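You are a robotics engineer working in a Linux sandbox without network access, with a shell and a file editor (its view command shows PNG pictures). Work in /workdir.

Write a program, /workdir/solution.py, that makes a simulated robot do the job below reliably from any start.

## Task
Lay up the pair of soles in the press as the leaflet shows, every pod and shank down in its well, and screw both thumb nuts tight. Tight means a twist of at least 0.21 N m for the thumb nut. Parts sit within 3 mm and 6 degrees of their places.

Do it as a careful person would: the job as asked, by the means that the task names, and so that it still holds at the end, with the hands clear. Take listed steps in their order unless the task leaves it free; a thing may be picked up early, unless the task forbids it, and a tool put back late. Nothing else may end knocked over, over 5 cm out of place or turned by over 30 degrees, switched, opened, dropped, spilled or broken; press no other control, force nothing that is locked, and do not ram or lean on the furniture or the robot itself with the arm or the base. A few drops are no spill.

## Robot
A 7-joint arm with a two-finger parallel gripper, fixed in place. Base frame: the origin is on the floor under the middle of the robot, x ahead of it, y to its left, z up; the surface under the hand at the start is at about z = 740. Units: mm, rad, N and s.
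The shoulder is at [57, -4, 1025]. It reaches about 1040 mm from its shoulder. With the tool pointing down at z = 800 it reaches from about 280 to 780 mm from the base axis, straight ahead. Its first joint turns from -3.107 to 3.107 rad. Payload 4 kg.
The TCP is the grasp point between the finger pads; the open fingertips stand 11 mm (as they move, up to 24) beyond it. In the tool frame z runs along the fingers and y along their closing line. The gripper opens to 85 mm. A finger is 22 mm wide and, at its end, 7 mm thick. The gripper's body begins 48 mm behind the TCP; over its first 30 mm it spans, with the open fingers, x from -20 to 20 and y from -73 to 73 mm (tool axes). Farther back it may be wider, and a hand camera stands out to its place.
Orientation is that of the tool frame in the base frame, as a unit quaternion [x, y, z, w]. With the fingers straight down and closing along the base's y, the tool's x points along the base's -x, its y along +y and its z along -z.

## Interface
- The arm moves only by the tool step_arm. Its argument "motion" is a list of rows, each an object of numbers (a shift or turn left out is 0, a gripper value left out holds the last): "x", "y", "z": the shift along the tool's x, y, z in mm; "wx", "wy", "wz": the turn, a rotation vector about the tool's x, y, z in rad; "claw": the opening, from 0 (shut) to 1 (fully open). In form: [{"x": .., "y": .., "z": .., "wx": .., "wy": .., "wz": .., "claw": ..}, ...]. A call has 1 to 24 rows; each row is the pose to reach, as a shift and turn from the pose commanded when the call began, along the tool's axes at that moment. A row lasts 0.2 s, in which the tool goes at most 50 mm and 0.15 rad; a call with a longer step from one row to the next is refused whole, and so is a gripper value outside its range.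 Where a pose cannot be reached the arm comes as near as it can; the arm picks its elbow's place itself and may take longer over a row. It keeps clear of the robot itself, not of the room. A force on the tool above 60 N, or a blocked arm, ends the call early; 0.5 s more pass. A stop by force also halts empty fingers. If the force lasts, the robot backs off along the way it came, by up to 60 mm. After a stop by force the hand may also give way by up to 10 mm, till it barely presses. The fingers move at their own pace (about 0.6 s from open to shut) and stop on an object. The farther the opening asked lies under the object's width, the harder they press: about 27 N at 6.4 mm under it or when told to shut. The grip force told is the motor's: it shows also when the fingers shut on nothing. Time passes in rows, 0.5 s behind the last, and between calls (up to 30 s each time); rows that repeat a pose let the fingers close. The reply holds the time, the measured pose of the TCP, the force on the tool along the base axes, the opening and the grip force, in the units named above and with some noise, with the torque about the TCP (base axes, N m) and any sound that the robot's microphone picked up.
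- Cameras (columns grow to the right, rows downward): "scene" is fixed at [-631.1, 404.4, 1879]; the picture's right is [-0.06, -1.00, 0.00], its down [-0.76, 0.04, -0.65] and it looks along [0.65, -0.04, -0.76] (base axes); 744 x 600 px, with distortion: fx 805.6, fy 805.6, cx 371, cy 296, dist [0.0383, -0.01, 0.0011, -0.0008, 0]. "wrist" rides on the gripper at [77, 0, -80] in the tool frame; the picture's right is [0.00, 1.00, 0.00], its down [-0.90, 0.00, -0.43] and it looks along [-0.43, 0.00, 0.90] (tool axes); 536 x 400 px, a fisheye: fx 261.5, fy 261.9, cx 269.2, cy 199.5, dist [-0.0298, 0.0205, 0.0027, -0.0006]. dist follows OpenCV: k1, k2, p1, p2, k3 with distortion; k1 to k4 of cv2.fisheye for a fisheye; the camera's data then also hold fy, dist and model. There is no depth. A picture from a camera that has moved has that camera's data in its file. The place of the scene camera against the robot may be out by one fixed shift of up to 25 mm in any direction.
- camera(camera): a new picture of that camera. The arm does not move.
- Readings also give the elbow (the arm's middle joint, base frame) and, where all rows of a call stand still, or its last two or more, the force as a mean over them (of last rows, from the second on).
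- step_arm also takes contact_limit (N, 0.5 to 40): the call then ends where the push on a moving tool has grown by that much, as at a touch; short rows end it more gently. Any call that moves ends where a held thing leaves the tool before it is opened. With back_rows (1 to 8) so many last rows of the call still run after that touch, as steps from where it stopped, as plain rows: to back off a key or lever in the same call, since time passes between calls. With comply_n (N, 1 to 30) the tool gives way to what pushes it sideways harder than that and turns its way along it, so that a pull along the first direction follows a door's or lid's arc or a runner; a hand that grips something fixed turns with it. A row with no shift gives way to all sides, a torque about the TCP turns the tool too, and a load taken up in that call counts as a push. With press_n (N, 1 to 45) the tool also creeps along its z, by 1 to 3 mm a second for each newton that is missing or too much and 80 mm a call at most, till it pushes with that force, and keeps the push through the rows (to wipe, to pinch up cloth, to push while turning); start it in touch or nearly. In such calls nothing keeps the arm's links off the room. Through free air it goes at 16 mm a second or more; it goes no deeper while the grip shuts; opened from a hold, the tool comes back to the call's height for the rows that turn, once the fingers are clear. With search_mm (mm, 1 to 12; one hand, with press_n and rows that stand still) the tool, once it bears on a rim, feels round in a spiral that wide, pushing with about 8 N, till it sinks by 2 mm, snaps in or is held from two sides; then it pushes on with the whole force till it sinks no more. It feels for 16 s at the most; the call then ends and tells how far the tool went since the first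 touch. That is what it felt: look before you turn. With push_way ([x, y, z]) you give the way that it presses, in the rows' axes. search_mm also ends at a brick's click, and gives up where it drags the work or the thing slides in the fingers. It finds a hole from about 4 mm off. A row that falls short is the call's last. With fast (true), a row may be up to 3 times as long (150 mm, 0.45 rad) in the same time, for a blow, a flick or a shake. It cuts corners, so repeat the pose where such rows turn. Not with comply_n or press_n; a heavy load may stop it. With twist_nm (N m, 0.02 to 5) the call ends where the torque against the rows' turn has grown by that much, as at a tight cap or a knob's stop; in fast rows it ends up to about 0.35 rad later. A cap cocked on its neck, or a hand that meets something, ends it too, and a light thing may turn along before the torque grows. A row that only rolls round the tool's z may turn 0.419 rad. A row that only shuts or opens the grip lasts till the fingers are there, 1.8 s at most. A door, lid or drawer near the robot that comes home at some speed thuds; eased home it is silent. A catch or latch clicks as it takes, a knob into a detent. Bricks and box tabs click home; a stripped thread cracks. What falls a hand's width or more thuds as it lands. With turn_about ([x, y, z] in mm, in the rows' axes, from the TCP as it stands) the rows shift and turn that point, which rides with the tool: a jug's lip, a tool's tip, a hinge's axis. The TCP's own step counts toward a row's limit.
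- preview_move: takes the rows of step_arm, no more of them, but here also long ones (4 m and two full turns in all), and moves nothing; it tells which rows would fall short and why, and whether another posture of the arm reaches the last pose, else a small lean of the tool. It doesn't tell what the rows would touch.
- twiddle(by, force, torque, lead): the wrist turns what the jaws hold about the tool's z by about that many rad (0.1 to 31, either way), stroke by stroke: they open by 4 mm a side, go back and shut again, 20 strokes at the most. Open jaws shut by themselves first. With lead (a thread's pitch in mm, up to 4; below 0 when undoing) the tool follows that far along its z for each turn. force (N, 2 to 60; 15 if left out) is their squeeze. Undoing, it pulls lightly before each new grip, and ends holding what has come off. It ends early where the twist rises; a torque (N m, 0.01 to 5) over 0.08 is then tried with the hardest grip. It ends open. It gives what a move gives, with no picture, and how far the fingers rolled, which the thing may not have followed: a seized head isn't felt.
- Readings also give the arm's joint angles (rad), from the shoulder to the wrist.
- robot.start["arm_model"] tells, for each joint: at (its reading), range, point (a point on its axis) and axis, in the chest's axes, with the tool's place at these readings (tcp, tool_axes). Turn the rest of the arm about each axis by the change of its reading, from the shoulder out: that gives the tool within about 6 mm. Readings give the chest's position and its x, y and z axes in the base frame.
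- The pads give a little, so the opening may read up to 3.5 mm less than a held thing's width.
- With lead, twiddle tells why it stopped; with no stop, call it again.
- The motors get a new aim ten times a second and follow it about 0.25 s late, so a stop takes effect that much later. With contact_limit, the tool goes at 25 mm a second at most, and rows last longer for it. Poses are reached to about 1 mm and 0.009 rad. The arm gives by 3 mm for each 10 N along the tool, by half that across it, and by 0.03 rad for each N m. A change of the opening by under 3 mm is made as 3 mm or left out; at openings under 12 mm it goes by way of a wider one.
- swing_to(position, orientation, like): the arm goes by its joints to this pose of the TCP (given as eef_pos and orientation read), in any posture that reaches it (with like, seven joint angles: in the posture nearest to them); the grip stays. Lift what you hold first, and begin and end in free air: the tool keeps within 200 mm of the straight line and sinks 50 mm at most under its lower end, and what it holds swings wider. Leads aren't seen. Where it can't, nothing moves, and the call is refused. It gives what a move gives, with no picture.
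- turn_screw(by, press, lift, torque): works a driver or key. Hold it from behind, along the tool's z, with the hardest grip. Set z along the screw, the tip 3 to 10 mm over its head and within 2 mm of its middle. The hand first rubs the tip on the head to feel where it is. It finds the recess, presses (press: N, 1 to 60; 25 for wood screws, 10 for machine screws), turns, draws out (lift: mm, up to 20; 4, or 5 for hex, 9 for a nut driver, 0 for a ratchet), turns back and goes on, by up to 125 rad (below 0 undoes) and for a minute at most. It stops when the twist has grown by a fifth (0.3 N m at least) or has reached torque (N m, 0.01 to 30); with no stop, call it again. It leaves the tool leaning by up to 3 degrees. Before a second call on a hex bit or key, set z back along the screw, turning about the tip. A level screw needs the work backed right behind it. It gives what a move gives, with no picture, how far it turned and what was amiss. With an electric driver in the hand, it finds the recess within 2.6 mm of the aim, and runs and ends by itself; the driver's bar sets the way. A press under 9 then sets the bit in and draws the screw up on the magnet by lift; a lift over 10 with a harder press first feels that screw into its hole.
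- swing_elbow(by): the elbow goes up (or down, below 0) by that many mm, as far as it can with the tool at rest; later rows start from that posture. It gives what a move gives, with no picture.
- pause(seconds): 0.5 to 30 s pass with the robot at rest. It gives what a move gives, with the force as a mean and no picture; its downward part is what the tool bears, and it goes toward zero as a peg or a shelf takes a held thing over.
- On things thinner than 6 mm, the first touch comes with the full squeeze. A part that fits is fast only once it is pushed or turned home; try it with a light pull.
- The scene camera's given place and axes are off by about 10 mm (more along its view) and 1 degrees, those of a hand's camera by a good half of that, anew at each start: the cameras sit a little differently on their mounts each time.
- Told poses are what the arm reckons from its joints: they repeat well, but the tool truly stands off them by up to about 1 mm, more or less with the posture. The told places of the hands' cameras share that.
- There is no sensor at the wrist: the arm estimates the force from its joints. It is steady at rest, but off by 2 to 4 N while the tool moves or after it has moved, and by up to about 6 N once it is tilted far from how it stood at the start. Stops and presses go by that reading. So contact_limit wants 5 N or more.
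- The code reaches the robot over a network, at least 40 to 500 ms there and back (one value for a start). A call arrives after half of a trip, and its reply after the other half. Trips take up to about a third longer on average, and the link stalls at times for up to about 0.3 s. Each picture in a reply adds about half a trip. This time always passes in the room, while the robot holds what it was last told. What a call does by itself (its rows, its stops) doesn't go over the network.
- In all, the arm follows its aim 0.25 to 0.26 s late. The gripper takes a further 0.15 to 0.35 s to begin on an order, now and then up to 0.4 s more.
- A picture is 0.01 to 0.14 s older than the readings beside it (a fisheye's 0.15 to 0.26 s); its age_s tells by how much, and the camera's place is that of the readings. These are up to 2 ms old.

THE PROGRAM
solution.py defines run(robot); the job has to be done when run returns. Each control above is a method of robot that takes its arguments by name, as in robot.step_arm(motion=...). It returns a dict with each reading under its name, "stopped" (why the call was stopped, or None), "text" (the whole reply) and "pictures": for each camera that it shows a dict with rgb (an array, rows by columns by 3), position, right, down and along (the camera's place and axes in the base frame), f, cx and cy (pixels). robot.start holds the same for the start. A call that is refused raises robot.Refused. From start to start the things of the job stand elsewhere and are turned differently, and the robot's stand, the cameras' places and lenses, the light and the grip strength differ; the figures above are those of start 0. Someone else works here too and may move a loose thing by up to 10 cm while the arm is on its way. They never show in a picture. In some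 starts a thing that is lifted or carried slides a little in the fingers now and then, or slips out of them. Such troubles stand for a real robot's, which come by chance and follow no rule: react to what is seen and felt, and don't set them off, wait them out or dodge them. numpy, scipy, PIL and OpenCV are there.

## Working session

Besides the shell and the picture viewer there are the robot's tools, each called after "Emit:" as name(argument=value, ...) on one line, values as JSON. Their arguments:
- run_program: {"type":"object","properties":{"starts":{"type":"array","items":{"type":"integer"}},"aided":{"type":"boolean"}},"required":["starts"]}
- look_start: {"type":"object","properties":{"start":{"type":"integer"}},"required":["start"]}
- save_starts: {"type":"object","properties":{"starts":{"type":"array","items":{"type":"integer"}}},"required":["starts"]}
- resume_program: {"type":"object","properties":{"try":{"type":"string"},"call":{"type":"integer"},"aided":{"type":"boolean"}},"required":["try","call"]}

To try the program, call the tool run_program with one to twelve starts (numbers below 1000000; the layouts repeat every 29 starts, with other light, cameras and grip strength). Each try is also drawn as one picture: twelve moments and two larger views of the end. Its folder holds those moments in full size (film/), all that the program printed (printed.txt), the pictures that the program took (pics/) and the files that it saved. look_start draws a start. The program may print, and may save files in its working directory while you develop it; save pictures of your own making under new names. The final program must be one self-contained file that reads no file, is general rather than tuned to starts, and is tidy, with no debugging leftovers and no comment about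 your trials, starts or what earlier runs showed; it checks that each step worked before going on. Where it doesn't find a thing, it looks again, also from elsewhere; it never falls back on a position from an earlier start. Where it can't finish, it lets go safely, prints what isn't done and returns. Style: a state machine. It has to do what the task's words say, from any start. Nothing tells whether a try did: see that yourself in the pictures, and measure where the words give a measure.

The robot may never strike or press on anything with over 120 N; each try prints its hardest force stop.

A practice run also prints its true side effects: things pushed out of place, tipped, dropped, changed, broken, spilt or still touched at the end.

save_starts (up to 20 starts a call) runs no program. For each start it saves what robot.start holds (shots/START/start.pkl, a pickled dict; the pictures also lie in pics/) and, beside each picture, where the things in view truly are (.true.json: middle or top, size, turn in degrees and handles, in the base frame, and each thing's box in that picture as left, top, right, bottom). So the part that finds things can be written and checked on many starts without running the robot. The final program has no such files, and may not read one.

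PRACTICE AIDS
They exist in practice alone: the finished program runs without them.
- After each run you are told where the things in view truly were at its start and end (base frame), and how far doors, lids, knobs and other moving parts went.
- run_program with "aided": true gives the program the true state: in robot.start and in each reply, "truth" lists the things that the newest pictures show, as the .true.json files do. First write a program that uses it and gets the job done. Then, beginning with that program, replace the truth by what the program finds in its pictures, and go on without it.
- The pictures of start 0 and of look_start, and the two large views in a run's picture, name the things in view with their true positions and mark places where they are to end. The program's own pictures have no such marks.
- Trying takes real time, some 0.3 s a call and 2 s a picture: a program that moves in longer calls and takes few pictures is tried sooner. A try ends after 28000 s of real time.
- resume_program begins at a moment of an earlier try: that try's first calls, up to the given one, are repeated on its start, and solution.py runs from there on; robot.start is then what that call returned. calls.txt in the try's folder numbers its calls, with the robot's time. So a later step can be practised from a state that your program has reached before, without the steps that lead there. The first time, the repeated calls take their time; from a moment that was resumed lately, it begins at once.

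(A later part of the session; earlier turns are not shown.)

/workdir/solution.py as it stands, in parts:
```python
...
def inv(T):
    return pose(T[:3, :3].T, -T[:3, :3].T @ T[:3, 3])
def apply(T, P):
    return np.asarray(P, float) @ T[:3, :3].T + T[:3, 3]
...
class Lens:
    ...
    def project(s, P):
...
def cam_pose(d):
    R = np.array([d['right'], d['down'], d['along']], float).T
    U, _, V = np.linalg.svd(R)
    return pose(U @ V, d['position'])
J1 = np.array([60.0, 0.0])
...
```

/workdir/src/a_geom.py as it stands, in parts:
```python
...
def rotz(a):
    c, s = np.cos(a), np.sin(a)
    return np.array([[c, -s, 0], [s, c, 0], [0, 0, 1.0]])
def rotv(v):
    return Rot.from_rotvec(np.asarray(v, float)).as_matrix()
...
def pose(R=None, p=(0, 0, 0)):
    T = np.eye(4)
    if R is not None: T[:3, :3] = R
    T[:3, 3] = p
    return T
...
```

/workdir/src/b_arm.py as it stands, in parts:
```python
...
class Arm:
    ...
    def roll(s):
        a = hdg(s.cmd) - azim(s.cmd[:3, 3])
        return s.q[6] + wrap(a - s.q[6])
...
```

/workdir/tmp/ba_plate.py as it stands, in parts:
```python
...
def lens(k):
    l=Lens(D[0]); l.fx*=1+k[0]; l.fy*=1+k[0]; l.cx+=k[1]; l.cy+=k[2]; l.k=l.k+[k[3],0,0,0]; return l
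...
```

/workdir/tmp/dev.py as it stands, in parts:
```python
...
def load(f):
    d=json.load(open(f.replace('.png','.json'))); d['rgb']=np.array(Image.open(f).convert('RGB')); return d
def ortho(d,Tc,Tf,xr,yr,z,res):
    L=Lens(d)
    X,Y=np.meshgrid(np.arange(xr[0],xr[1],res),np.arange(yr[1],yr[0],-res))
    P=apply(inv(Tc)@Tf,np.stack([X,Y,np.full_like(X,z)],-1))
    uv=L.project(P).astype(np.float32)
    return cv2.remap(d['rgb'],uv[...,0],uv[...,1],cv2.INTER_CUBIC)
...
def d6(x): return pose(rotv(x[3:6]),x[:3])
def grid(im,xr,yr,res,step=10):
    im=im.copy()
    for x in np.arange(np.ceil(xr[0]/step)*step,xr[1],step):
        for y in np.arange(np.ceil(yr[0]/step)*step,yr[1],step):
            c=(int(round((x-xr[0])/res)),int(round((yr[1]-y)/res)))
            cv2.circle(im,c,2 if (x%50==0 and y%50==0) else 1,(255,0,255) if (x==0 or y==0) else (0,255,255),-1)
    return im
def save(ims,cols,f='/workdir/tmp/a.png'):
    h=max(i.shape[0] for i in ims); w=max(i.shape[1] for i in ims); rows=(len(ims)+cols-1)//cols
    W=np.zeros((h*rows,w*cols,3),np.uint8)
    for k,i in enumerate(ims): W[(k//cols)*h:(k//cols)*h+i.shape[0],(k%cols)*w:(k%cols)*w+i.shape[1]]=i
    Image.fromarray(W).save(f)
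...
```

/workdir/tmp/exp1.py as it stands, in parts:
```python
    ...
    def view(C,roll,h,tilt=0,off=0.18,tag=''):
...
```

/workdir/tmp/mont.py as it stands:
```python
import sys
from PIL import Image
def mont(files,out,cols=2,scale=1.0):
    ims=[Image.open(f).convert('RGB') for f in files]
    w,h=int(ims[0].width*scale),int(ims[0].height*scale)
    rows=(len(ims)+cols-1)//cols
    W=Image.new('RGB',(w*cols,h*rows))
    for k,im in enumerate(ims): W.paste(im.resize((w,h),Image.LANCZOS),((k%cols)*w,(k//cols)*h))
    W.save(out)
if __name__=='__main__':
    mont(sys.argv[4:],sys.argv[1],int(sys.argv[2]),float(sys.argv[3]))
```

Emit:
run_program(starts=[2,8,13,21])

```text
start 2: the program ran to its end; ended at 17 s after 11 calls; force stops 0; side effects: none; picture: runs/006_start2/film.png
truly, at the start (base frame, mm): left outsole middle [325.0, 533.0, 744.0], turned -43.0 degrees; left midsole middle [727.0, 184.0, 748.0], turned -45.0 degrees; left press board middle [136.0, 748.0, 752.0], turned 112.0 degrees; yellow heel pod middle [160.0, 422.0, 745.0], turned -75.0 degrees; red ball pod middle [101.0, 461.0, 745.0], turned -56.0 degrees; green small pod middle [23.0, 542.0, 745.0], turned 157.0 degrees; green small pod middle [41.0, 599.0, 745.0], turned -3.0 degrees; white arch shank middle [114.0, 538.0, 745.0], turned 136.0 degrees; right outsole middle [616.0, 247.0, 744.0], turned -47.0 degrees; right midsole middle [237.0, 637.0, 748.0], turned 127.0 degrees; right press board middle [880.0, 126.0, 752.0], turned 100.0 degrees; yellow heel pod middle [500.0, 91.0, 745.0], turned -79.0 degrees; red ball pod middle [757.0, -82.0, 745.0], turned 104.0 degrees; green small pod middle [492.0, 171.0, 745.0], turned -12.0 degrees; green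 small pod middle [610.0, -56.0, 745.0], turned 58.0 degrees; white arch shank middle [534.0, 42.0, 745.0], turned -53.0 degrees
truly, at the end (base frame, mm): left outsole middle [325.0, 533.0, 744.0], turned -43.0 degrees; left midsole middle [727.0, 184.0, 748.0], turned -45.0 degrees; left press board middle [136.0, 748.0, 752.0], turned 112.0 degrees; yellow heel pod middle [160.0, 422.0, 745.0], turned -75.0 degrees; red ball pod middle [101.0, 461.0, 745.0], turned -56.0 degrees; green small pod middle [23.0, 542.0, 745.0], turned 157.0 degrees; green small pod middle [41.0, 599.0, 745.0], turned -3.0 degrees; white arch shank middle [114.0, 538.0, 745.0], turned 136.0 degrees; right outsole middle [616.0, 247.0, 744.0], turned -47.0 degrees; right midsole middle [237.0, 637.0, 748.0], turned 127.0 degrees; right press board middle [880.0, 126.0, 752.0], turned 100.0 degrees; yellow heel pod middle [500.0, 91.0, 745.0], turned -79.0 degrees; red ball pod middle [757.0, -82.0, 745.0], turned 104.0 degrees; green small pod middle [492.0, 171.0, 745.0], turned -12.0 degrees; green small pod middle [610.0, -56.0, 745.0], turned 58.0 degrees; white arch shank middle [534.0, 42.0, 745.0], turned -53.0 degrees
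-35 [-0.733  0.23  -0.143  1.649  0.042  0.915 -0.033] None
-5 [-0.382  0.25  -0.377  1.641  0.143  0.923 -0.124] None
22 [-0.068  0.276 -0.585  1.637  0.229  0.932 -0.194] None
50 [ 0.319  0.307 -0.733  1.628  0.305  0.953 -0.262] None
80 [ 0.73   0.346 -0.904  1.628  0.396  0.969 -0.33 ] None

start 8: the program ran to its end; ended at 21 s after 11 calls; force stops 0; side effects: none; picture: runs/006_start8/film.png
truly, at the start (base frame, mm): left outsole middle [288.0, 563.0, 744.0], turned -43.0 degrees; left midsole middle [675.0, 202.0, 748.0], turned -44.0 degrees; left press board middle [54.0, 708.0, 752.0], turned 92.0 degrees; yellow heel pod middle [85.0, 539.0, 745.0], turned -54.0 degrees; red ball pod middle [149.0, 419.0, 745.0], turned 173.0 degrees; green small pod middle [100.0, 439.0, 745.0], turned -38.0 degrees; green small pod middle [188.0, 455.0, 745.0], turned 162.0 degrees; white arch shank middle [-15.0, 570.0, 745.0], turned -140.0 degrees; right outsole middle [540.0, 251.0, 744.0], turned -58.0 degrees; right midsole middle [325.0, 828.0, 748.0], turned -108.0 degrees; right press board middle [742.0, 117.0, 752.0], turned -46.0 degrees; yellow heel pod middle [546.0, 71.0, 745.0], turned -150.0 degrees; red ball pod middle [844.0, 29.0, 745.0], turned 120.0 degrees; green small pod middle [710.0, -27.0, 745.0], turned -48.0 degrees; green small pod middle [416.0, 121.0, 745.0], turned 103.0 degrees; white arch shank middle [761.0, 17.0, 745.0], turned 91.0 degrees
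truly, at the end (base frame, mm): left outsole middle [288.0, 563.0, 744.0], turned -43.0 degrees; left midsole middle [675.0, 202.0, 748.0], turned -44.0 degrees; left press board middle [54.0, 708.0, 752.0], turned 92.0 degrees; yellow heel pod middle [85.0, 539.0, 745.0], turned -54.0 degrees; red ball pod middle [149.0, 419.0, 745.0], turned 173.0 degrees; green small pod middle [100.0, 439.0, 745.0], turned -38.0 degrees; green small pod middle [188.0, 455.0, 745.0], turned 162.0 degrees; white arch shank middle [-15.0, 570.0, 745.0], turned -140.0 degrees; right outsole middle [540.0, 251.0, 744.0], turned -58.0 degrees; right midsole middle [325.0, 828.0, 748.0], turned -108.0 degrees; right press board middle [742.0, 117.0, 752.0], turned -46.0 degrees; yellow heel pod middle [546.0, 71.0, 745.0], turned -150.0 degrees; red ball pod middle [844.0, 29.0, 745.0], turned 120.0 degrees; green small pod middle [710.0, -27.0, 745.0], turned -48.0 degrees; green small pod middle [416.0, 121.0, 745.0], turned 103.0 degrees; white arch shank middle [761.0, 17.0, 745.0], turned 91.0 degrees
-35 [ 0.204  0.342  1.114  1.672 -0.454  1.004  0.41 ] None
-5 [ 0.623  0.293  0.942  1.672 -0.36   0.965  0.328] None
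22 [ 0.993  0.265  0.794  1.67  -0.288  0.948  0.26 ] None
50 [ 1.337  0.239  0.593  1.67  -0.206  0.927  0.188] None
80 [ 1.525  0.223  0.168  1.655 -0.061  0.918  0.058] None

start 13: the program ran to its end; ended at 16 s after 11 calls; force stops 0; side effects: none; picture: runs/006_start13/film.png
truly, at the start (base frame, mm): left outsole middle [600.0, 362.0, 744.0], turned -89.0 degrees; left midsole middle [678.0, -166.0, 748.0], turned 90.0 degrees; left press board middle [638.0, 584.0, 752.0], turned -92.0 degrees; yellow heel pod middle [430.0, 457.0, 745.0], turned 176.0 degrees; red ball pod middle [496.0, 581.0, 745.0], turned -19.0 degrees; green small pod middle [399.0, 647.0, 745.0], turned -117.0 degrees; green small pod middle [744.0, 671.0, 745.0], turned -150.0 degrees; white arch shank middle [414.0, 571.0, 745.0], turned -124.0 degrees; right outsole middle [557.0, -61.0, 744.0], turned -96.0 degrees; right midsole middle [587.0, 474.0, 748.0], turned -90.0 degrees; right press board middle [623.0, -350.0, 752.0], turned 139.0 degrees; yellow heel pod middle [395.0, -58.0, 745.0], turned -57.0 degrees; red ball pod middle [401.0, -275.0, 745.0], turned -66.0 degrees; green small pod middle [463.0, -311.0, 745.0], turned -76.0 degrees; green small pod middle [507.0, -198.0, 745.0], turned 95.0 degrees; white arch shank middle [408.0, -381.0, 745.0], turned 130.0 degrees
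truly, at the end (base frame, mm): left outsole middle [600.0, 362.0, 744.0], turned -89.0 degrees; left midsole middle [678.0, -166.0, 748.0], turned 90.0 degrees; left press board middle [638.0, 584.0, 752.0], turned -92.0 degrees; yellow heel pod middle [430.0, 457.0, 745.0], turned 176.0 degrees; red ball pod middle [496.0, 581.0, 745.0], turned -19.0 degrees; green small pod middle [399.0, 647.0, 745.0], turned -117.0 degrees; green small pod middle [744.0, 671.0, 745.0], turned -150.0 degrees; white arch shank middle [414.0, 571.0, 745.0], turned -124.0 degrees; right outsole middle [557.0, -61.0, 744.0], turned -96.0 degrees; right midsole middle [587.0, 474.0, 748.0], turned -90.0 degrees; right press board middle [623.0, -350.0, 752.0], turned 139.0 degrees; yellow heel pod middle [395.0, -58.0, 745.0], turned -57.0 degrees; red ball pod middle [401.0, -275.0, 745.0], turned -66.0 degrees; green small pod middle [463.0, -311.0, 745.0], turned -76.0 degrees; green small pod middle [507.0, -198.0, 745.0], turned 95.0 degrees; white arch shank middle [408.0, -381.0, 745.0], turned 130.0 degrees
-35 [ 0.023  0.265  0.824  1.676 -0.298  0.946  0.271] None
-5 [ 0.407  0.243  0.627  1.669 -0.213  0.93   0.194] None
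22 [ 0.728  0.23   0.438  1.66  -0.152  0.927  0.14 ] None
50 [ 1.072  0.227  0.25   1.651 -0.08   0.925  0.073] None
80 [ 1.379  0.227 -0.021  1.646  0.009  0.922 -0.007] None

start 21: the program ran to its end; ended at 20 s after 11 calls; force stops 0; side effects: none; picture: runs/006_start21/film.png
truly, at the start (base frame, mm): left outsole middle [474.0, 338.0, 744.0], turned -105.0 degrees; left midsole middle [473.0, -174.0, 748.0], turned -91.0 degrees; left press board middle [546.0, 637.0, 752.0], turned -3.0 degrees; yellow heel pod middle [272.0, 423.0, 745.0], turned -146.0 degrees; red ball pod middle [441.0, 553.0, 745.0], turned -47.0 degrees; green small pod middle [347.0, 615.0, 745.0], turned -121.0 degrees; green small pod middle [354.0, 570.0, 745.0], turned -158.0 degrees; white arch shank middle [345.0, 471.0, 745.0], turned -68.0 degrees; right outsole middle [534.0, -67.0, 744.0], turned -86.0 degrees; right midsole middle [523.0, 470.0, 748.0], turned -91.0 degrees; right press board middle [547.0, -347.0, 752.0], turned 169.0 degrees; yellow heel pod middle [317.0, -151.0, 745.0], turned -105.0 degrees; red ball pod middle [359.0, -313.0, 745.0], turned 59.0 degrees; green small pod middle [385.0, -381.0, 745.0], turned 179.0 degrees; green small pod middle [399.0, -253.0, 745.0], turned -130.0 degrees; white arch shank middle [291.0, -382.0, 745.0], turned -18.0 degrees
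truly, at the end (base frame, mm): left outsole middle [474.0, 338.0, 744.0], turned -105.0 degrees; left midsole middle [473.0, -174.0, 748.0], turned -91.0 degrees; left press board middle [546.0, 637.0, 752.0], turned -3.0 degrees; yellow heel pod middle [272.0, 423.0, 745.0], turned -146.0 degrees; red ball pod middle [441.0, 553.0, 745.0], turned -47.0 degrees; green small pod middle [347.0, 615.0, 745.0], turned -121.0 degrees; green small pod middle [354.0, 570.0, 745.0], turned -158.0 degrees; white arch shank middle [345.0, 471.0, 745.0], turned -68.0 degrees; right outsole middle [534.0, -67.0, 744.0], turned -86.0 degrees; right midsole middle [523.0, 470.0, 748.0], turned -91.0 degrees; right press board middle [547.0, -347.0, 752.0], turned 169.0 degrees; yellow heel pod middle [317.0, -151.0, 745.0], turned -105.0 degrees; red ball pod middle [359.0, -313.0, 745.0], turned 59.0 degrees; green small pod middle [385.0, -381.0, 745.0], turned 179.0 degrees; green small pod middle [399.0, -253.0, 745.0], turned -130.0 degrees; white arch shank middle [291.0, -382.0, 745.0], turned -18.0 degrees
-35 [-0.447  0.223  0.213  1.655 -0.075  0.922  0.075] None
-5 [-0.096  0.225 -0.01   1.651  0.003  0.915  0.   ] None
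22 [ 0.216  0.239 -0.208  1.635  0.072  0.927 -0.063] None
50 [ 0.552  0.255 -0.408  1.635  0.152  0.927 -0.127] None
80 [ 0.927  0.279 -0.607  1.635  0.237  0.934 -0.208] None
```

```bash
cd /workdir; ls runs; python3 tmp/mont.py tmp/a.png 5 0.72 $(ls runs/00[6-9]*/pics/*_wrist.png | grep -v 000_)
```

```text
003_start0
004_start0
005_start0
006_start13
006_start2
006_start21
006_start8
```

View /workdir/tmp/a.png

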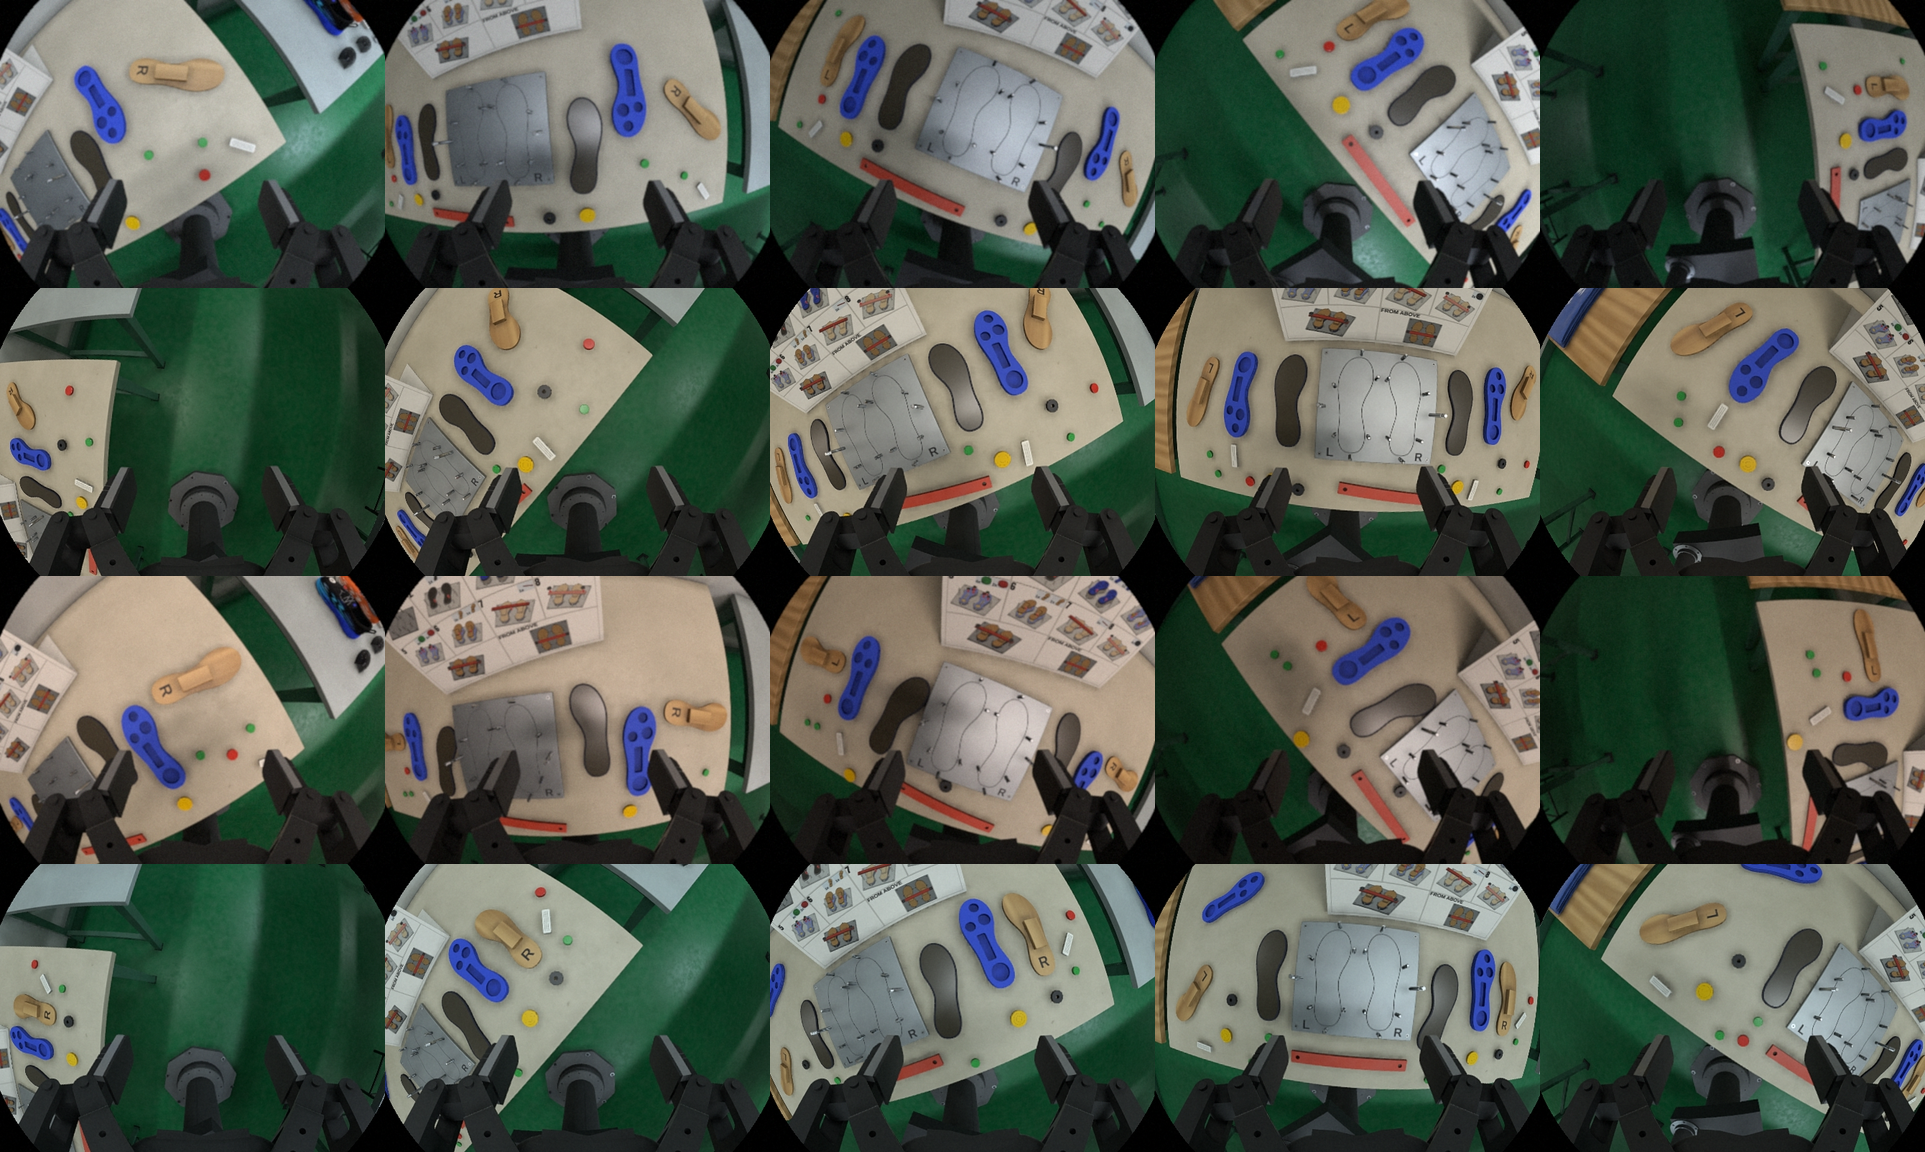

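```bash
cd /workdir
python3 - <<'EOF'
import sys; sys.path.insert(0,'/workdir/tmp')
from dev import *
st={}
def add(k,v): st.setdefault(k,[]).append(v)
for i in range(29):
    t=json.load(open(f'shots/{i}/pics/000_scene.true.json'))['things']
    fs=[f'shots/{i}/pics/000_wrist.png']+sorted(glob.glob(f'runs/006_start{i}/pics/*_wrist.png'))[1:]
    for f in fs:
        d=load(f); T=cam_pose(d); L=Lens(d); rgb=cv2.GaussianBlur(d['rgb'].astype(np.float32),(0,0),1)+2
        lg=np.log(rgb); a=lg[...,0]-lg[...,1]; b=lg[...,2]-lg[...,1]; l=lg.mean(2)
        m=(l>np.log(70))&(a>-0.2); m[250:]=False
        H,ea,eb=np.histogram2d(a[m],b[m],bins=60,range=[[-.3,.3],[-.5,.1]]); H=cv2.GaussianBlur(H,(0,0),1.2); j=np.unravel_index(H.argmax(),H.shape)
        ta,tb=ea[j[0]]+.005,eb[j[1]]+.005; tm=(np.hypot(a-ta,b-tb)<0.035)&m; tl=np.median(l[tm])
        if i in (2,21): print(i,round(ta,2),round(tb,2),np.exp(tl).round(),np.exp(np.percentile(l[tm],[2,98])-tl))
        add('wb',[ta,tb,tl])
        for x in t:
            k=x['name'].split()[-1] if 'pod' not in x['name'] else x['name'].split()[0]
            c=np.array(x['centre']); c[2]=x['foot_top_z'][1]
            if k in('outsole','midsole','board'): c[:2]+=60*np.array([-np.sin(np.radians(x['yaw'])),np.cos(np.radians(x['yaw']))])
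            u,v=L.project(apply(inv(T),c)).round().astype(int)
            if not(30<u<500 and 15<v<215): continue
            if k in('yellow','red','green','shank'):
                F={'yellow':-b,'red':a,'green':-a,'shank':b+l*0.5}[k]; F=cv2.GaussianBlur(F,(0,0),2)[v-9:v+10,u-9:u+10]; dv,du=np.unravel_index(F.argmax(),F.shape); u+=du-9; v+=dv-9
            add(k,[a[v,u]-ta,b[v,u]-tb,l[v,u]-tl])
for k,v in st.items():
    v=np.array(v); print(k,len(v),*[np.percentile(v[:,j],[0,5,50,95,100]).round(2) for j in range(3)])
EOF
```

```text
2 0.06 -0.15 137.0 [0.68  1.145]
2 0.06 -0.15 158.0 [0.794 1.054]
2 0.06 -0.15 158.0 [0.712 1.079]
2 0.06 -0.14 161.0 [0.506 1.095]
2 0.06 -0.16 139.0 [0.732 1.142]
2 0.06 -0.16 137.0 [0.615 1.12 ]
21 0.12 -0.15 135.0 [0.624 1.231]
21 0.12 -0.14 173.0 [0.716 1.076]
21 0.12 -0.14 165.0 [0.633 1.064]
21 0.12 -0.18 122.0 [0.682 1.353]
21 0.12 -0.18 116.0 [0.723 1.203]
21 0.12 -0.18 133.0 [0.736 1.101]
wb 49 [-0.02 -0.02  0.05  0.12  0.12] [-0.2  -0.18 -0.12 -0.07 -0.06] [4.75 4.79 5.04 5.23 5.32]
yellow 40 [0.   0.11 0.16 0.18 0.19] [-3.33 -2.62 -1.7  -0.46 -0.13] [-1.13 -0.87 -0.4   0.09  0.24]
red 43 [0.23 0.57 1.06 1.29 1.33] [-0.18 -0.16 -0.04  0.07  0.11] [-0.98 -0.92 -0.63 -0.15  0.15]
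green 85 [-1.12 -1.08 -0.84 -0.24 -0.13] [-0.74 -0.68 -0.55 -0.06  0.04] [-1.03 -0.94 -0.57  0.16  0.26]
outsole 35 [-0.02 -0.01  0.02  0.05  0.07] [-0.14 -0.1  -0.02  0.08  0.09] [-1.47 -1.23 -0.91 -0.32 -0.03]
board 28 [0.13 0.15 0.18 0.23 0.23] [-0.39 -0.35 -0.27 -0.2  -0.17] [-0.56 -0.46 -0.27 -0.1  -0.05]
midsole 30 [-0.47 -0.41 -0.36 -0.32 -0.3 ] [0.94 0.96 1.   1.06 1.19] [-1.02 -0.8  -0.55 -0.44 -0.39]
shank 39 [-0.05 -0.05 -0.04 -0.03 -0.03] [0.05 0.07 0.08 0.09 0.09] [-0.21 -0.1   0.2   0.31  0.33]
```

```bash
cd /workdir && python3 - <<'EOF'
import sys; sys.path.insert(0,'/workdir/tmp')
from dev import *
from scipy.interpolate import CubicSpline
B=pickle.load(open('tmp/plate.pkl','rb')); P=B['P'][:200,:2]-[1.7,54.75]
P=P[::-1]  # counter-clockwise
cc=np.vstack([P,P[:1]]); s=np.r_[0,np.cumsum(np.linalg.norm(np.diff(cc,axis=0),axis=1))]; sp=CubicSpline(s,cc,bc_type='periodic')
c=sp(np.linspace(0,s[-1],32,endpoint=False))
print(0.5*np.sum(c[:,0]*np.roll(c[:,1],-1)-c[:,1]*np.roll(c[:,0],-1)))
sp2=CubicSpline(np.arange(33),np.vstack([c,c[:1]]),bc_type='periodic'); Q=sp2(np.linspace(0,32,4000))
from scipy.spatial import cKDTree
print(cKDTree(Q).query(P)[0].max())
print([tuple(float(v) for v in p) for p in c.round(1)])
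Ms=[]
import re
for run in ['004_start0']:
  pass
EOF
```

```text
11322.894637425103
0.1842408290181147
[(-104.3, -1.2), (-99.9, -15.6), (-87.4, -24.3), (-72.4, -27.1), (-57.1, -25.8), (-42.1, -22.5), (-27.2, -18.8), (-12.0, -17.0), (3.2, -18.9), (17.7, -24.0), (31.6, -30.4), (46.1, -35.4), (61.4, -37.0), (76.6, -35.2), (90.7, -29.4), (101.5, -18.6), (104.1, -3.7), (99.1, 10.6), (88.5, 21.6), (75.1, 29.1), (60.6, 34.2), (45.5, 36.6), (30.2, 36.6), (14.9, 34.8), (-0.2, 32.2), (-15.4, 30.0), (-30.7, 28.9), (-46.1, 29.3), (-61.4, 29.8), (-76.8, 29.1), (-91.3, 24.5), (-102.1, 13.9)]
```

```bash
cd /workdir && cat > src/c_vision.py <<'EOF'
from scipy.interpolate import CubicSpline
from scipy.ndimage import gaussian_filter1d
from scipy.optimize import least_squares
WALL, RIM, LINE = 0, 1, 2
PRINTED = np.array([
    (-104.3, -1.2), (-99.9, -15.6), (-87.4, -24.3), (-72.4, -27.1), (-57.1, -25.8), (-42.1, -22.5), (-27.2, -18.8),
    (-12.0, -17.0), (3.2, -18.9), (17.7, -24.0), (31.6, -30.4), (46.1, -35.4), (61.4, -37.0), (76.6, -35.2),
    (90.7, -29.4), (101.5, -18.6), (104.1, -3.7), (99.1, 10.6), (88.5, 21.6), (75.1, 29.1), (60.6, 34.2), (45.5, 36.6),
    (30.2, 36.6), (14.9, 34.8), (-0.2, 32.2), (-15.4, 30.0), (-30.7, 28.9), (-46.1, 29.3), (-61.4, 29.8),
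    (-76.8, 29.1), (-91.3, 24.5), (-102.1, 13.9)])
def sole_outline(grow, n=120):
    k = len(PRINTED)
    curve = CubicSpline(np.arange(k + 1), np.vstack([PRINTED, PRINTED[:1]]), bc_type='periodic')
    t = np.linspace(0, k, n, endpoint=False)
    d = curve(t, 1)
    normal = np.c_[d[:, 1], -d[:, 0]] / np.linalg.norm(d, axis=1)[:, None]
    return curve(t) + grow * normal, normal
def circle(x, y, r, n=36):
    a = np.linspace(0, 2 * np.pi, n, endpoint=False)
    normal = np.c_[np.cos(a), np.sin(a)]
    return [x, y] + r * normal, normal
def segment(a, b, n):
    a, b = np.array(a, float), np.array(b, float)
    d = (b - a) / np.linalg.norm(b - a)
    return np.linspace(a, b, n), np.tile([d[1], -d[0]], (n, 1))
def rectangle(x, y, lx, ly, nx, ny, corner=2.5):
    a, b = lx / 2, ly / 2
    sides = [segment((-a + corner, -b), (a - corner, -b), nx), segment((a, -b + corner), (a, b - corner), ny),
             segment((a - corner, b), (-a + corner, b), nx), segment((-a, b - corner), (-a, -b + corner), ny)]
    return np.vstack([s[0] for s in sides]) + [x, y], np.vstack([s[1] for s in sides])
class Shape:
    def __init__(s, curves, side=1):
        s.P = np.vstack([np.c_[c[0] * [1, side], np.full(len(c[0]), z)] for c, _, z, _ in curves])
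        s.N = np.vstack([np.c_[c[1] * [1, side], np.zeros(len(c[0]))] for c, _, _, _ in curves])
        s.sort = np.concatenate([np.full(len(c[0]), k) for c, k, _, _ in curves])
        s.drop = np.concatenate([np.full(len(c[0]), d) for c, _, _, d in curves])
        s.curve = np.concatenate([np.full(len(c[0][0]), i) for i, c in enumerate(curves)])
def tip_reach(gap):
    return np.sqrt(57.5 ** 2 - (gap / 2 - 5.5) ** 2) - 33.0
def ramp(x, lo, hi):
    return np.clip((x - lo) / (hi - lo), 0, 1)
def sample(img, uv, how=cv2.INTER_LINEAR):
    uv = uv.astype(np.float32)
    return cv2.remap(img, uv[..., 0], uv[..., 1], how)
def table_colour(pic):
    lg = np.log(cv2.GaussianBlur(pic['rgb'][:230].astype(np.float32), (0, 0), 1.5) + 4)
    a, b, light = lg[..., 0] - lg[..., 1], lg[..., 2] - lg[..., 1], lg.mean(2)
    lit = light > np.percentile(light, 90) - 0.6
    H, ea, eb = np.histogram2d(a[lit], b[lit], bins=60, range=[[-0.2, 0.4], [-0.45, 0.15]])
    i, j = np.unravel_index(cv2.GaussianBlur(H, (0, 0), 1.5).argmax(), H.shape)
    near = lit & (np.hypot(a - ea[i], b - eb[j]) < 0.04)
    return np.exp([np.median(a[near]), 0, np.median(b[near])])
class View:
    def __init__(s, pic, gap, mount, told_mount, white):
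        s.lens = Lens(pic)
        s.tool = cam_pose(pic) @ inv(told_mount)
        s.T = s.tool @ mount
        s.rgb = (pic['rgb'] / white).astype(np.float32)
        lg = np.log(cv2.GaussianBlur(s.rgb, (0, 0), 0.7) + 6)
        s.a, s.b, s.light = lg[..., 0] - lg[..., 1], lg[..., 2] - lg[..., 1], np.log(s.rgb.mean(2) + 6)
        s.clear = s.unmasked(gap, mount)
    def unmasked(s, gap, mount):
        clear = np.zeros(s.light.shape, np.uint8)
        cv2.circle(clear, (int(s.lens.cx), int(s.lens.cy)), int(s.lens.fx * 1.01), 1, -1)
        clear[:3] = clear[-3:] = clear[:, :3] = clear[:, -3:] = 0
        h, tip = gap / 2, tip_reach(gap)
        blocks = [(11.5, [(h, tip + .5), (h + 8.5, tip + .5), (h + 15, tip - 38), (h, tip - 38)]),
                  (15, [(h - 1, tip - 35), (h + 13, tip - 34), (h + 32, tip - 43), (h + 32, tip - 58), (h - 3, tip - 58)]),
                  (20.5, [(h - 3, tip - 47), (h + 33, tip - 46), (75, -85), (3, -85), (3, -66)]),
                  (22, [(0, -49), (25, -47), (40, -85), (0, -85)])]
        for side in (1, -1):
            for half, profile in blocks:
                corners = np.array([(x, side * y, z) for x in (-half, half) for y, z in profile])
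                uv = s.lens.project(apply(inv(mount), np.linspace(corners[:, None], corners[None], 4).reshape(-1, 3)))
                cv2.fillConvexPoly(clear, cv2.convexHull(uv.round().astype(np.int32)), 0)
        return cv2.erode(clear, np.ones((3, 3), np.uint8))
    def pixels(s, P):
        return s.lens.project(apply(inv(s.T), P))
    def tone(s, colour):
        a, b = s.a, s.b
        if colour == 'blue': return 0.6 * (b - a)
        if colour == 'wood': return 1.5 * (a - b)
        if colour == 'yellow': return np.minimum(-b, 1.2)
        if colour == 'red': return a - 0.3 * np.abs(b)
        if colour == 'green': return -a - 0.6 * b
        if colour == 'white': return s.light + np.where(b - a < 0.2, 3 * (b - a), 0.8 - (b - a))
        return -s.light
def edges(view, shape, colour, T, reach):
    M = inv(view.T) @ T
    eye = inv(M)[:3, 3]
    P = shape.P.copy()
    P[:, 2] -= shape.drop * (((eye - P) * shape.N).sum(1) > 0)
    uv = view.lens.project(apply(M, P))
    along = view.lens.project(apply(M, P + np.cross([0, 0, 1.0], shape.N))) - uv
    along /= np.linalg.norm(along, axis=1)[:, None]
    out = np.c_[along[:, 1], -along[:, 0]]
    out *= np.sign(((view.lens.project(apply(M, P + shape.N)) - uv) * out).sum(1) + 1e-9)[:, None]
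    steps = np.arange(-np.ceil(reach) - 3, np.ceil(reach) + 3.1, 0.5)
    strip = uv[:, None] + out[:, None] * steps[:, None]
    def profile(img):
        return sum(sample(img, strip + k * along[:, None], cv2.INTER_CUBIC) for k in (-1, 0, 1)) / 3
    light = profile(view.light)
    rise = 2 * gaussian_filter1d(light, 1.6, axis=1, order=1)
    score = np.where((shape.sort == LINE)[:, None], 8 * gaussian_filter1d(light, 1.8, axis=1, order=2), 1.5 * rise)
    sharp = score.copy()
    wall = shape.sort == WALL
    if wall.any():
        score[wall] = -2 * gaussian_filter1d(profile(view.tone(colour))[wall], 1.6, axis=1, order=1)
        sharp[wall] = np.linalg.norm(gaussian_filter1d(profile(view.rgb)[wall], 1.6, axis=1, order=1), axis=2)
    free = cv2.erode(sample(view.clear, strip, cv2.INTER_NEAREST), np.ones((1, 5), np.uint8)) > 0
    liking = np.minimum(score, 0.12 + 0.2 * (score - 0.12)) * np.exp(-0.5 * (steps / reach) ** 2) * free
    liking[:, 1:-1] *= (score[:, 1:-1] >= score[:, :-2]) & (score[:, 1:-1] >= score[:, 2:])
    rows = np.arange(len(P))
    j = liking[:, 5:-5].argmax(1) + 5
    found = (score[rows, j] > 0.022) & (liking[rows, j] > 0)
    near = j[:, None] + np.arange(-3, 4)
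    k = sharp[rows[:, None], near].argmax(1)
    peak = (k > 0) & (k < 6)
    j = np.where(peak, j + k - 3, j)
    lo, mid, hi = (np.where(peak, sharp[rows, j + d], score[rows, j + d]) for d in (-1, 0, 1))
    shift = steps[j] + 0.25 * np.clip((lo - hi) / np.minimum(lo - 2 * mid + hi, -1e-9), -1, 1)
    seen = free[:, len(steps) // 2]
    return P, uv + out * shift[:, None], out, shift, found & seen, seen
def nudge(x):
    return pose(rotv(x[3:6]), x[:3])
FLAT = (30, 30, 0, 0, 0, 0.5)
class Fit:
    pass
def fit(views, shape, colour, T0, slack=FLAT, reaches=(7, 4, 2.5, 2)):
    slack = np.array(slack, float)
    axes = np.diag(slack)[slack > 0]
    z = np.zeros(len(axes))
    for reach in reaches:
        marks = [edges(v, shape, colour, T0 @ nudge(z @ axes), reach) for v in views]
        def misses(z):
            T = T0 @ nudge(z @ axes)
            return np.concatenate([((v.pixels(apply(T, P[ok])) - uv[ok]) * out[ok]).sum(1)
                                   for v, (P, uv, out, _, ok, _) in zip(views, marks)])
        J = np.array([(misses(z + 1e-4 * e) - misses(z)) / 1e-4 for e in np.eye(len(z))]).T
        for scale in np.geomspace(reach / 2, max(reach / 6, 0.4), 5):
            r = misses(z)
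            w = 1 / (1 + (r / scale) ** 2) ** 1.5
            H = J.T @ (J * w[:, None]) + np.eye(len(z))
            z = z - np.linalg.solve(H, J.T @ (w * r) + z)
    f = Fit()
    f.T, f.step = T0 @ nudge(z @ axes), z @ axes
    f.doubt = np.sqrt(np.diag(np.linalg.inv(H))) @ axes
    marks = [edges(v, shape, colour, f.T, 2) for v in views]
    seen = sum(m[5].sum() for m in marks)
    f.seen = seen / (len(views) * len(shape.P))
    f.match = sum((m[4] & (np.abs(m[3]) < 1)).sum() for m in marks) / max(seen, 1)
    return f
EOF
cat > tmp/lib.py <<'EOF'
import sys; sys.path.insert(0,'/workdir/tmp')
from dev import load,ortho,hit,grid,save,crop,d6,json,glob,pickle,Image,os
import numpy as np
for _f in sorted(glob.glob('/workdir/src/*.py')): exec(compile(open(_f).read(),_f,'exec'))
def draw(v,items,scale=2,box=None):
    im=np.clip(255*(v.rgb/255)**0.7,0,255).astype(np.uint8); im[v.clear==0]=im[v.clear==0]*0.6+np.array([60,0,60])
    im=cv2.resize(im,None,fx=scale,fy=scale,interpolation=cv2.INTER_CUBIC)
    for shape,col,T in items:
        P,uv,out,sh,ok,seen=edges(v,shape,col,T,2); u=v.pixels(apply(T,P))
        for p,o,s,e in zip(u,ok,seen,sh):
            if s: cv2.circle(im,tuple(((p+0.5)*scale-0.5).round().astype(int)),1,(0,255,255) if o and abs(e)<1 else (255,0,255),-1)
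    if box is not None: im=im[box[1]*scale:box[3]*scale,box[0]*scale:box[2]*scale]
    return im
EOF
cat > tmp/shapes1.py <<'EOF'
from lib import *
B=pickle.load(open('/workdir/tmp/plate.pkl','rb')); DC=d6(B['dc'])
a=np.radians(25.46); MT=pose(np.array([[0,1,0],[-np.cos(a),0,-np.sin(a)],[-np.sin(a),0,np.cos(a)]]).T,[77,0,-80])
f4=sorted(glob.glob('/workdir/runs/004_start0/pics/*_wrist.png'))[1:]; f5=sorted(glob.glob('/workdir/runs/005_start0/pics/*_wrist.png'))
W=table_colour(load(f4[0]))
def V(f,gap=85): return View(load(f),gap,MT@DC,MT,W)
def shapefit(name,make,p0,col,vs,c,yaw,round_=False):
    T=pose(rotz(np.radians(yaw)),[*c,740]); p=np.array(p0,float)
    Ts=[fit([v],make(p),col,T,(30,30,0,0,0,0 if round_ else .5),(10,6,3,2)).T for v in vs]
    for it in range(4):
        ms=[edges(v,make(p),col,T,2) for v,T in zip(vs,Ts)]
        def res(x):
            sh=make(x[:len(p)]); r=[]
            for i,(v,T,(P,uv,out,_,ok,_)) in enumerate(zip(vs,Ts,ms)):
                e=x[len(p)+3*i:][:3]; Q=sh.P.copy(); Q[:,2]-=sh.drop*(P[:,2]<make_z-1e-6)
                r.append(((v.pixels(apply(T@nudge([e[0],e[1],0,0,0,e[2]/100]),Q))-uv)*out).sum(1)[ok])
            return np.r_[np.concatenate(r),x[len(p):]*0.05,(x[:len(p)]-p0)*0.05]
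        make_z=make(p).P[:,2]
        x=least_squares(res,np.r_[p,np.zeros(3*len(vs))],loss='cauchy',f_scale=0.4).x
        Ts=[T@nudge([e[0],e[1],0,0,0,e[2]/100]) for T,e in zip(Ts,x[len(p):].reshape(-1,3))]; p=x[:len(p)]
    fs=[fit([v],make(p),col,T,reaches=(2,)) for v,T in zip(vs,Ts)]
    X=np.array([[*T[:2,3],np.degrees(np.arctan2(T[1,0],T[0,0]))] for T in Ts])
    print(name,p.round(2),'match',np.round([f.match for f in fs],2),'mean',X.mean(0).round(2),'sd',X.std(0).round(2))
    return make(p),Ts
def sole(p,n=120):
    P,N=sole_outline(p[0],n); t=np.arange(n)/n*2*np.pi
    return P+N*(p[1]*np.cos(2*t)+p[2]*np.cos(4*t))[:,None],N
if __name__=='__main__':
    ims=[]
    vs=[V(f5[i]) for i in (29,30,31)]+[V(f4[i]) for i in (26,27,28)]
    mk=lambda p:Shape([(sole(p),WALL,17,p[3]),(circle(*p[4:7]),RIM,17,0),(rectangle(*p[7:11],16,5),RIM,17,0),(circle(*p[11:14]),RIM,17,0),(circle(*p[14:17]),RIM,17,0),(circle(*p[17:20]),RIM,17,0)])
    sh,Ts=shapefit('mid',mk,[2.4,0,0,17,-72.5,1,19.7,-11,5.3,61.5,20,49,-17,13.7,44,18,11.2,84.5,-8.5,11.2],'blue',vs,(662,228),45); ims.append(draw(vs[0],[(sh,'blue',Ts[0])]))
    vs=[V(f5[i]) for i in (32,33,34)]+[V(f4[i]) for i in (23,24,25)]
    sh,Ts=shapefit('out',lambda p:Shape([(sole(p),WALL,8,p[3])],-1),[2.4,0,0,8],'dark',vs,(599,312),43); ims.append(draw(vs[1],[(sh,'dark',Ts[1])]))
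    vs=[V(f5[i]) for i in (35,36,37)]+[V(f4[i]) for i in (29,30,31)]
    sh,Ts=shapefit('board',lambda p:Shape([(sole(p),WALL,9,p[3])],-1),[2.4,0,0,9],'wood',vs,(776,159),55); ims.append(draw(vs[0],[(sh,'wood',Ts[0])]))
    o=[grid(ortho(dict(load(f5[i]),rgb=np.clip(v.rgb*1.3,0,255).astype(np.uint8)),v.T,T,(-60,50),(-35,25),25,0.2),(-60,50),(-35,25),0.2) for i,v,T in zip((35,36),vs,Ts)]
    vs=[V(f5[i]) for i in (38,39,40)]+[V(f4[i]) for i in (35,36,37)]
    sh,Ts=shapefit('bar',lambda p:Shape([(rectangle(0,0,p[0],p[1],40,8),WALL,10,p[2]),(circle(p[3],0,p[4],16),RIM,10,0),(circle(-p[3],0,p[4],16),RIM,10,0)]),[270,28,10,119,4.8],'red',vs,(277,283),-43); ims.append(draw(vs[2],[(sh,'red',Ts[2])]))
    for nm,i0,c,r in [('yellow',4,(425,153),19),('green',7,(508,87),10.5),('red',10,(579,36),13)]:
        vs=[V(f5[i]) for i in range(i0,i0+3)]
        sh,Ts=shapefit(nm,lambda p:Shape([(circle(0,0,p[0]),WALL,p[1],p[2]),(circle(0,0,p[3]),LINE,10,0),(circle(0,0,p[4]),LINE,10,0)]),[r,9.5,9,r*.7,r*.35],nm,vs,c,0,True)
    vs=[V(f5[i]) for i in (13,14,15)]
    sh,Ts=shapefit('shank',lambda p:Shape([(rectangle(0,0,p[0],p[1],16,6),WALL,p[2],p[3])]+[(segment((-22,y),(22,y),10),LINE,10,0) for y in (-p[4],0,p[4])]),[60,18,10,10,4.5],'white',vs,(729,-28),81)
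    vs=[V(f5[i]) for i in (1,2,3)]
    sh,Ts=shapefit('nut',lambda p:Shape([(circle(0,0,p[0],48),WALL,p[1],p[2]),(circle(0,0,p[3],20),RIM,15,0)]),[14.7,15,11,4],'dark',vs,(469,226),0,True)
    save([cv2.resize(i,None,fx=.75,fy=.75,interpolation=cv2.INTER_AREA) for i in ims]+o,2)
EOF
cd tmp && time python3 shapes1.py
```

```text
mid [  1.7   -0.12  -0.03  15.2  -72.41   1.04  19.57 -11.97   6.02  60.7   19.37  47.44 -15.75  13.63  42.43  18.92  11.11  82.13  -6.84  11.16] match [1. 1. 1. 1. 1. 1.] mean [662.54 227.34  44.35] sd [0.47 0.49 0.06]
out [ 1.39 -0.22 -0.09  5.53] match [1. 1. 1. 1. 1. 1.] mean [599.7  311.22  42.93] sd [0.53 0.59 0.08]
board [ 1.81 -0.1  -0.09  6.67] match [0.97 0.98 1.   0.98 0.97 0.92] mean [776.77 158.06  54.64] sd [0.97 0.87 0.11]
bar [267.26  27.74   8.14 117.92   4.46] match [0.91 0.98 0.95 0.98 0.99 1.  ] mean [271.47 280.9  -43.51] sd [0.58 0.35 0.04]
yellow [18.67  8.8   7.92 12.68  6.44] match [0.96 0.94 0.91] mean [426.23 151.67 -10.96] sd [ 0.17  0.53 15.37]
green [10.32  8.61  7.61  6.97  3.45] match [0.93 0.85 0.98] mean [509.26  86.52  -4.75] sd [0.16 0.48 6.64]
red [12.68  8.78  7.75  8.65  4.35] match [0.91 0.78 0.86] mean [580.    35.28   3.12] sd [0.14 0.57 3.84]
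shank [58.43 17.4   9.56  8.68  3.97] match [0.92 1.   0.93] mean [729.73 -28.9   81.1 ] sd [0.18 0.48 0.1 ]
nut [14.82 14.35  9.05  3.87] match [0.97 0.41 0.99] mean [472.32 221.24   0.2 ] sd [1.74 1.41 0.24]
real	0m5.762s
user	0m7.643s
sys	0m0.102s
```

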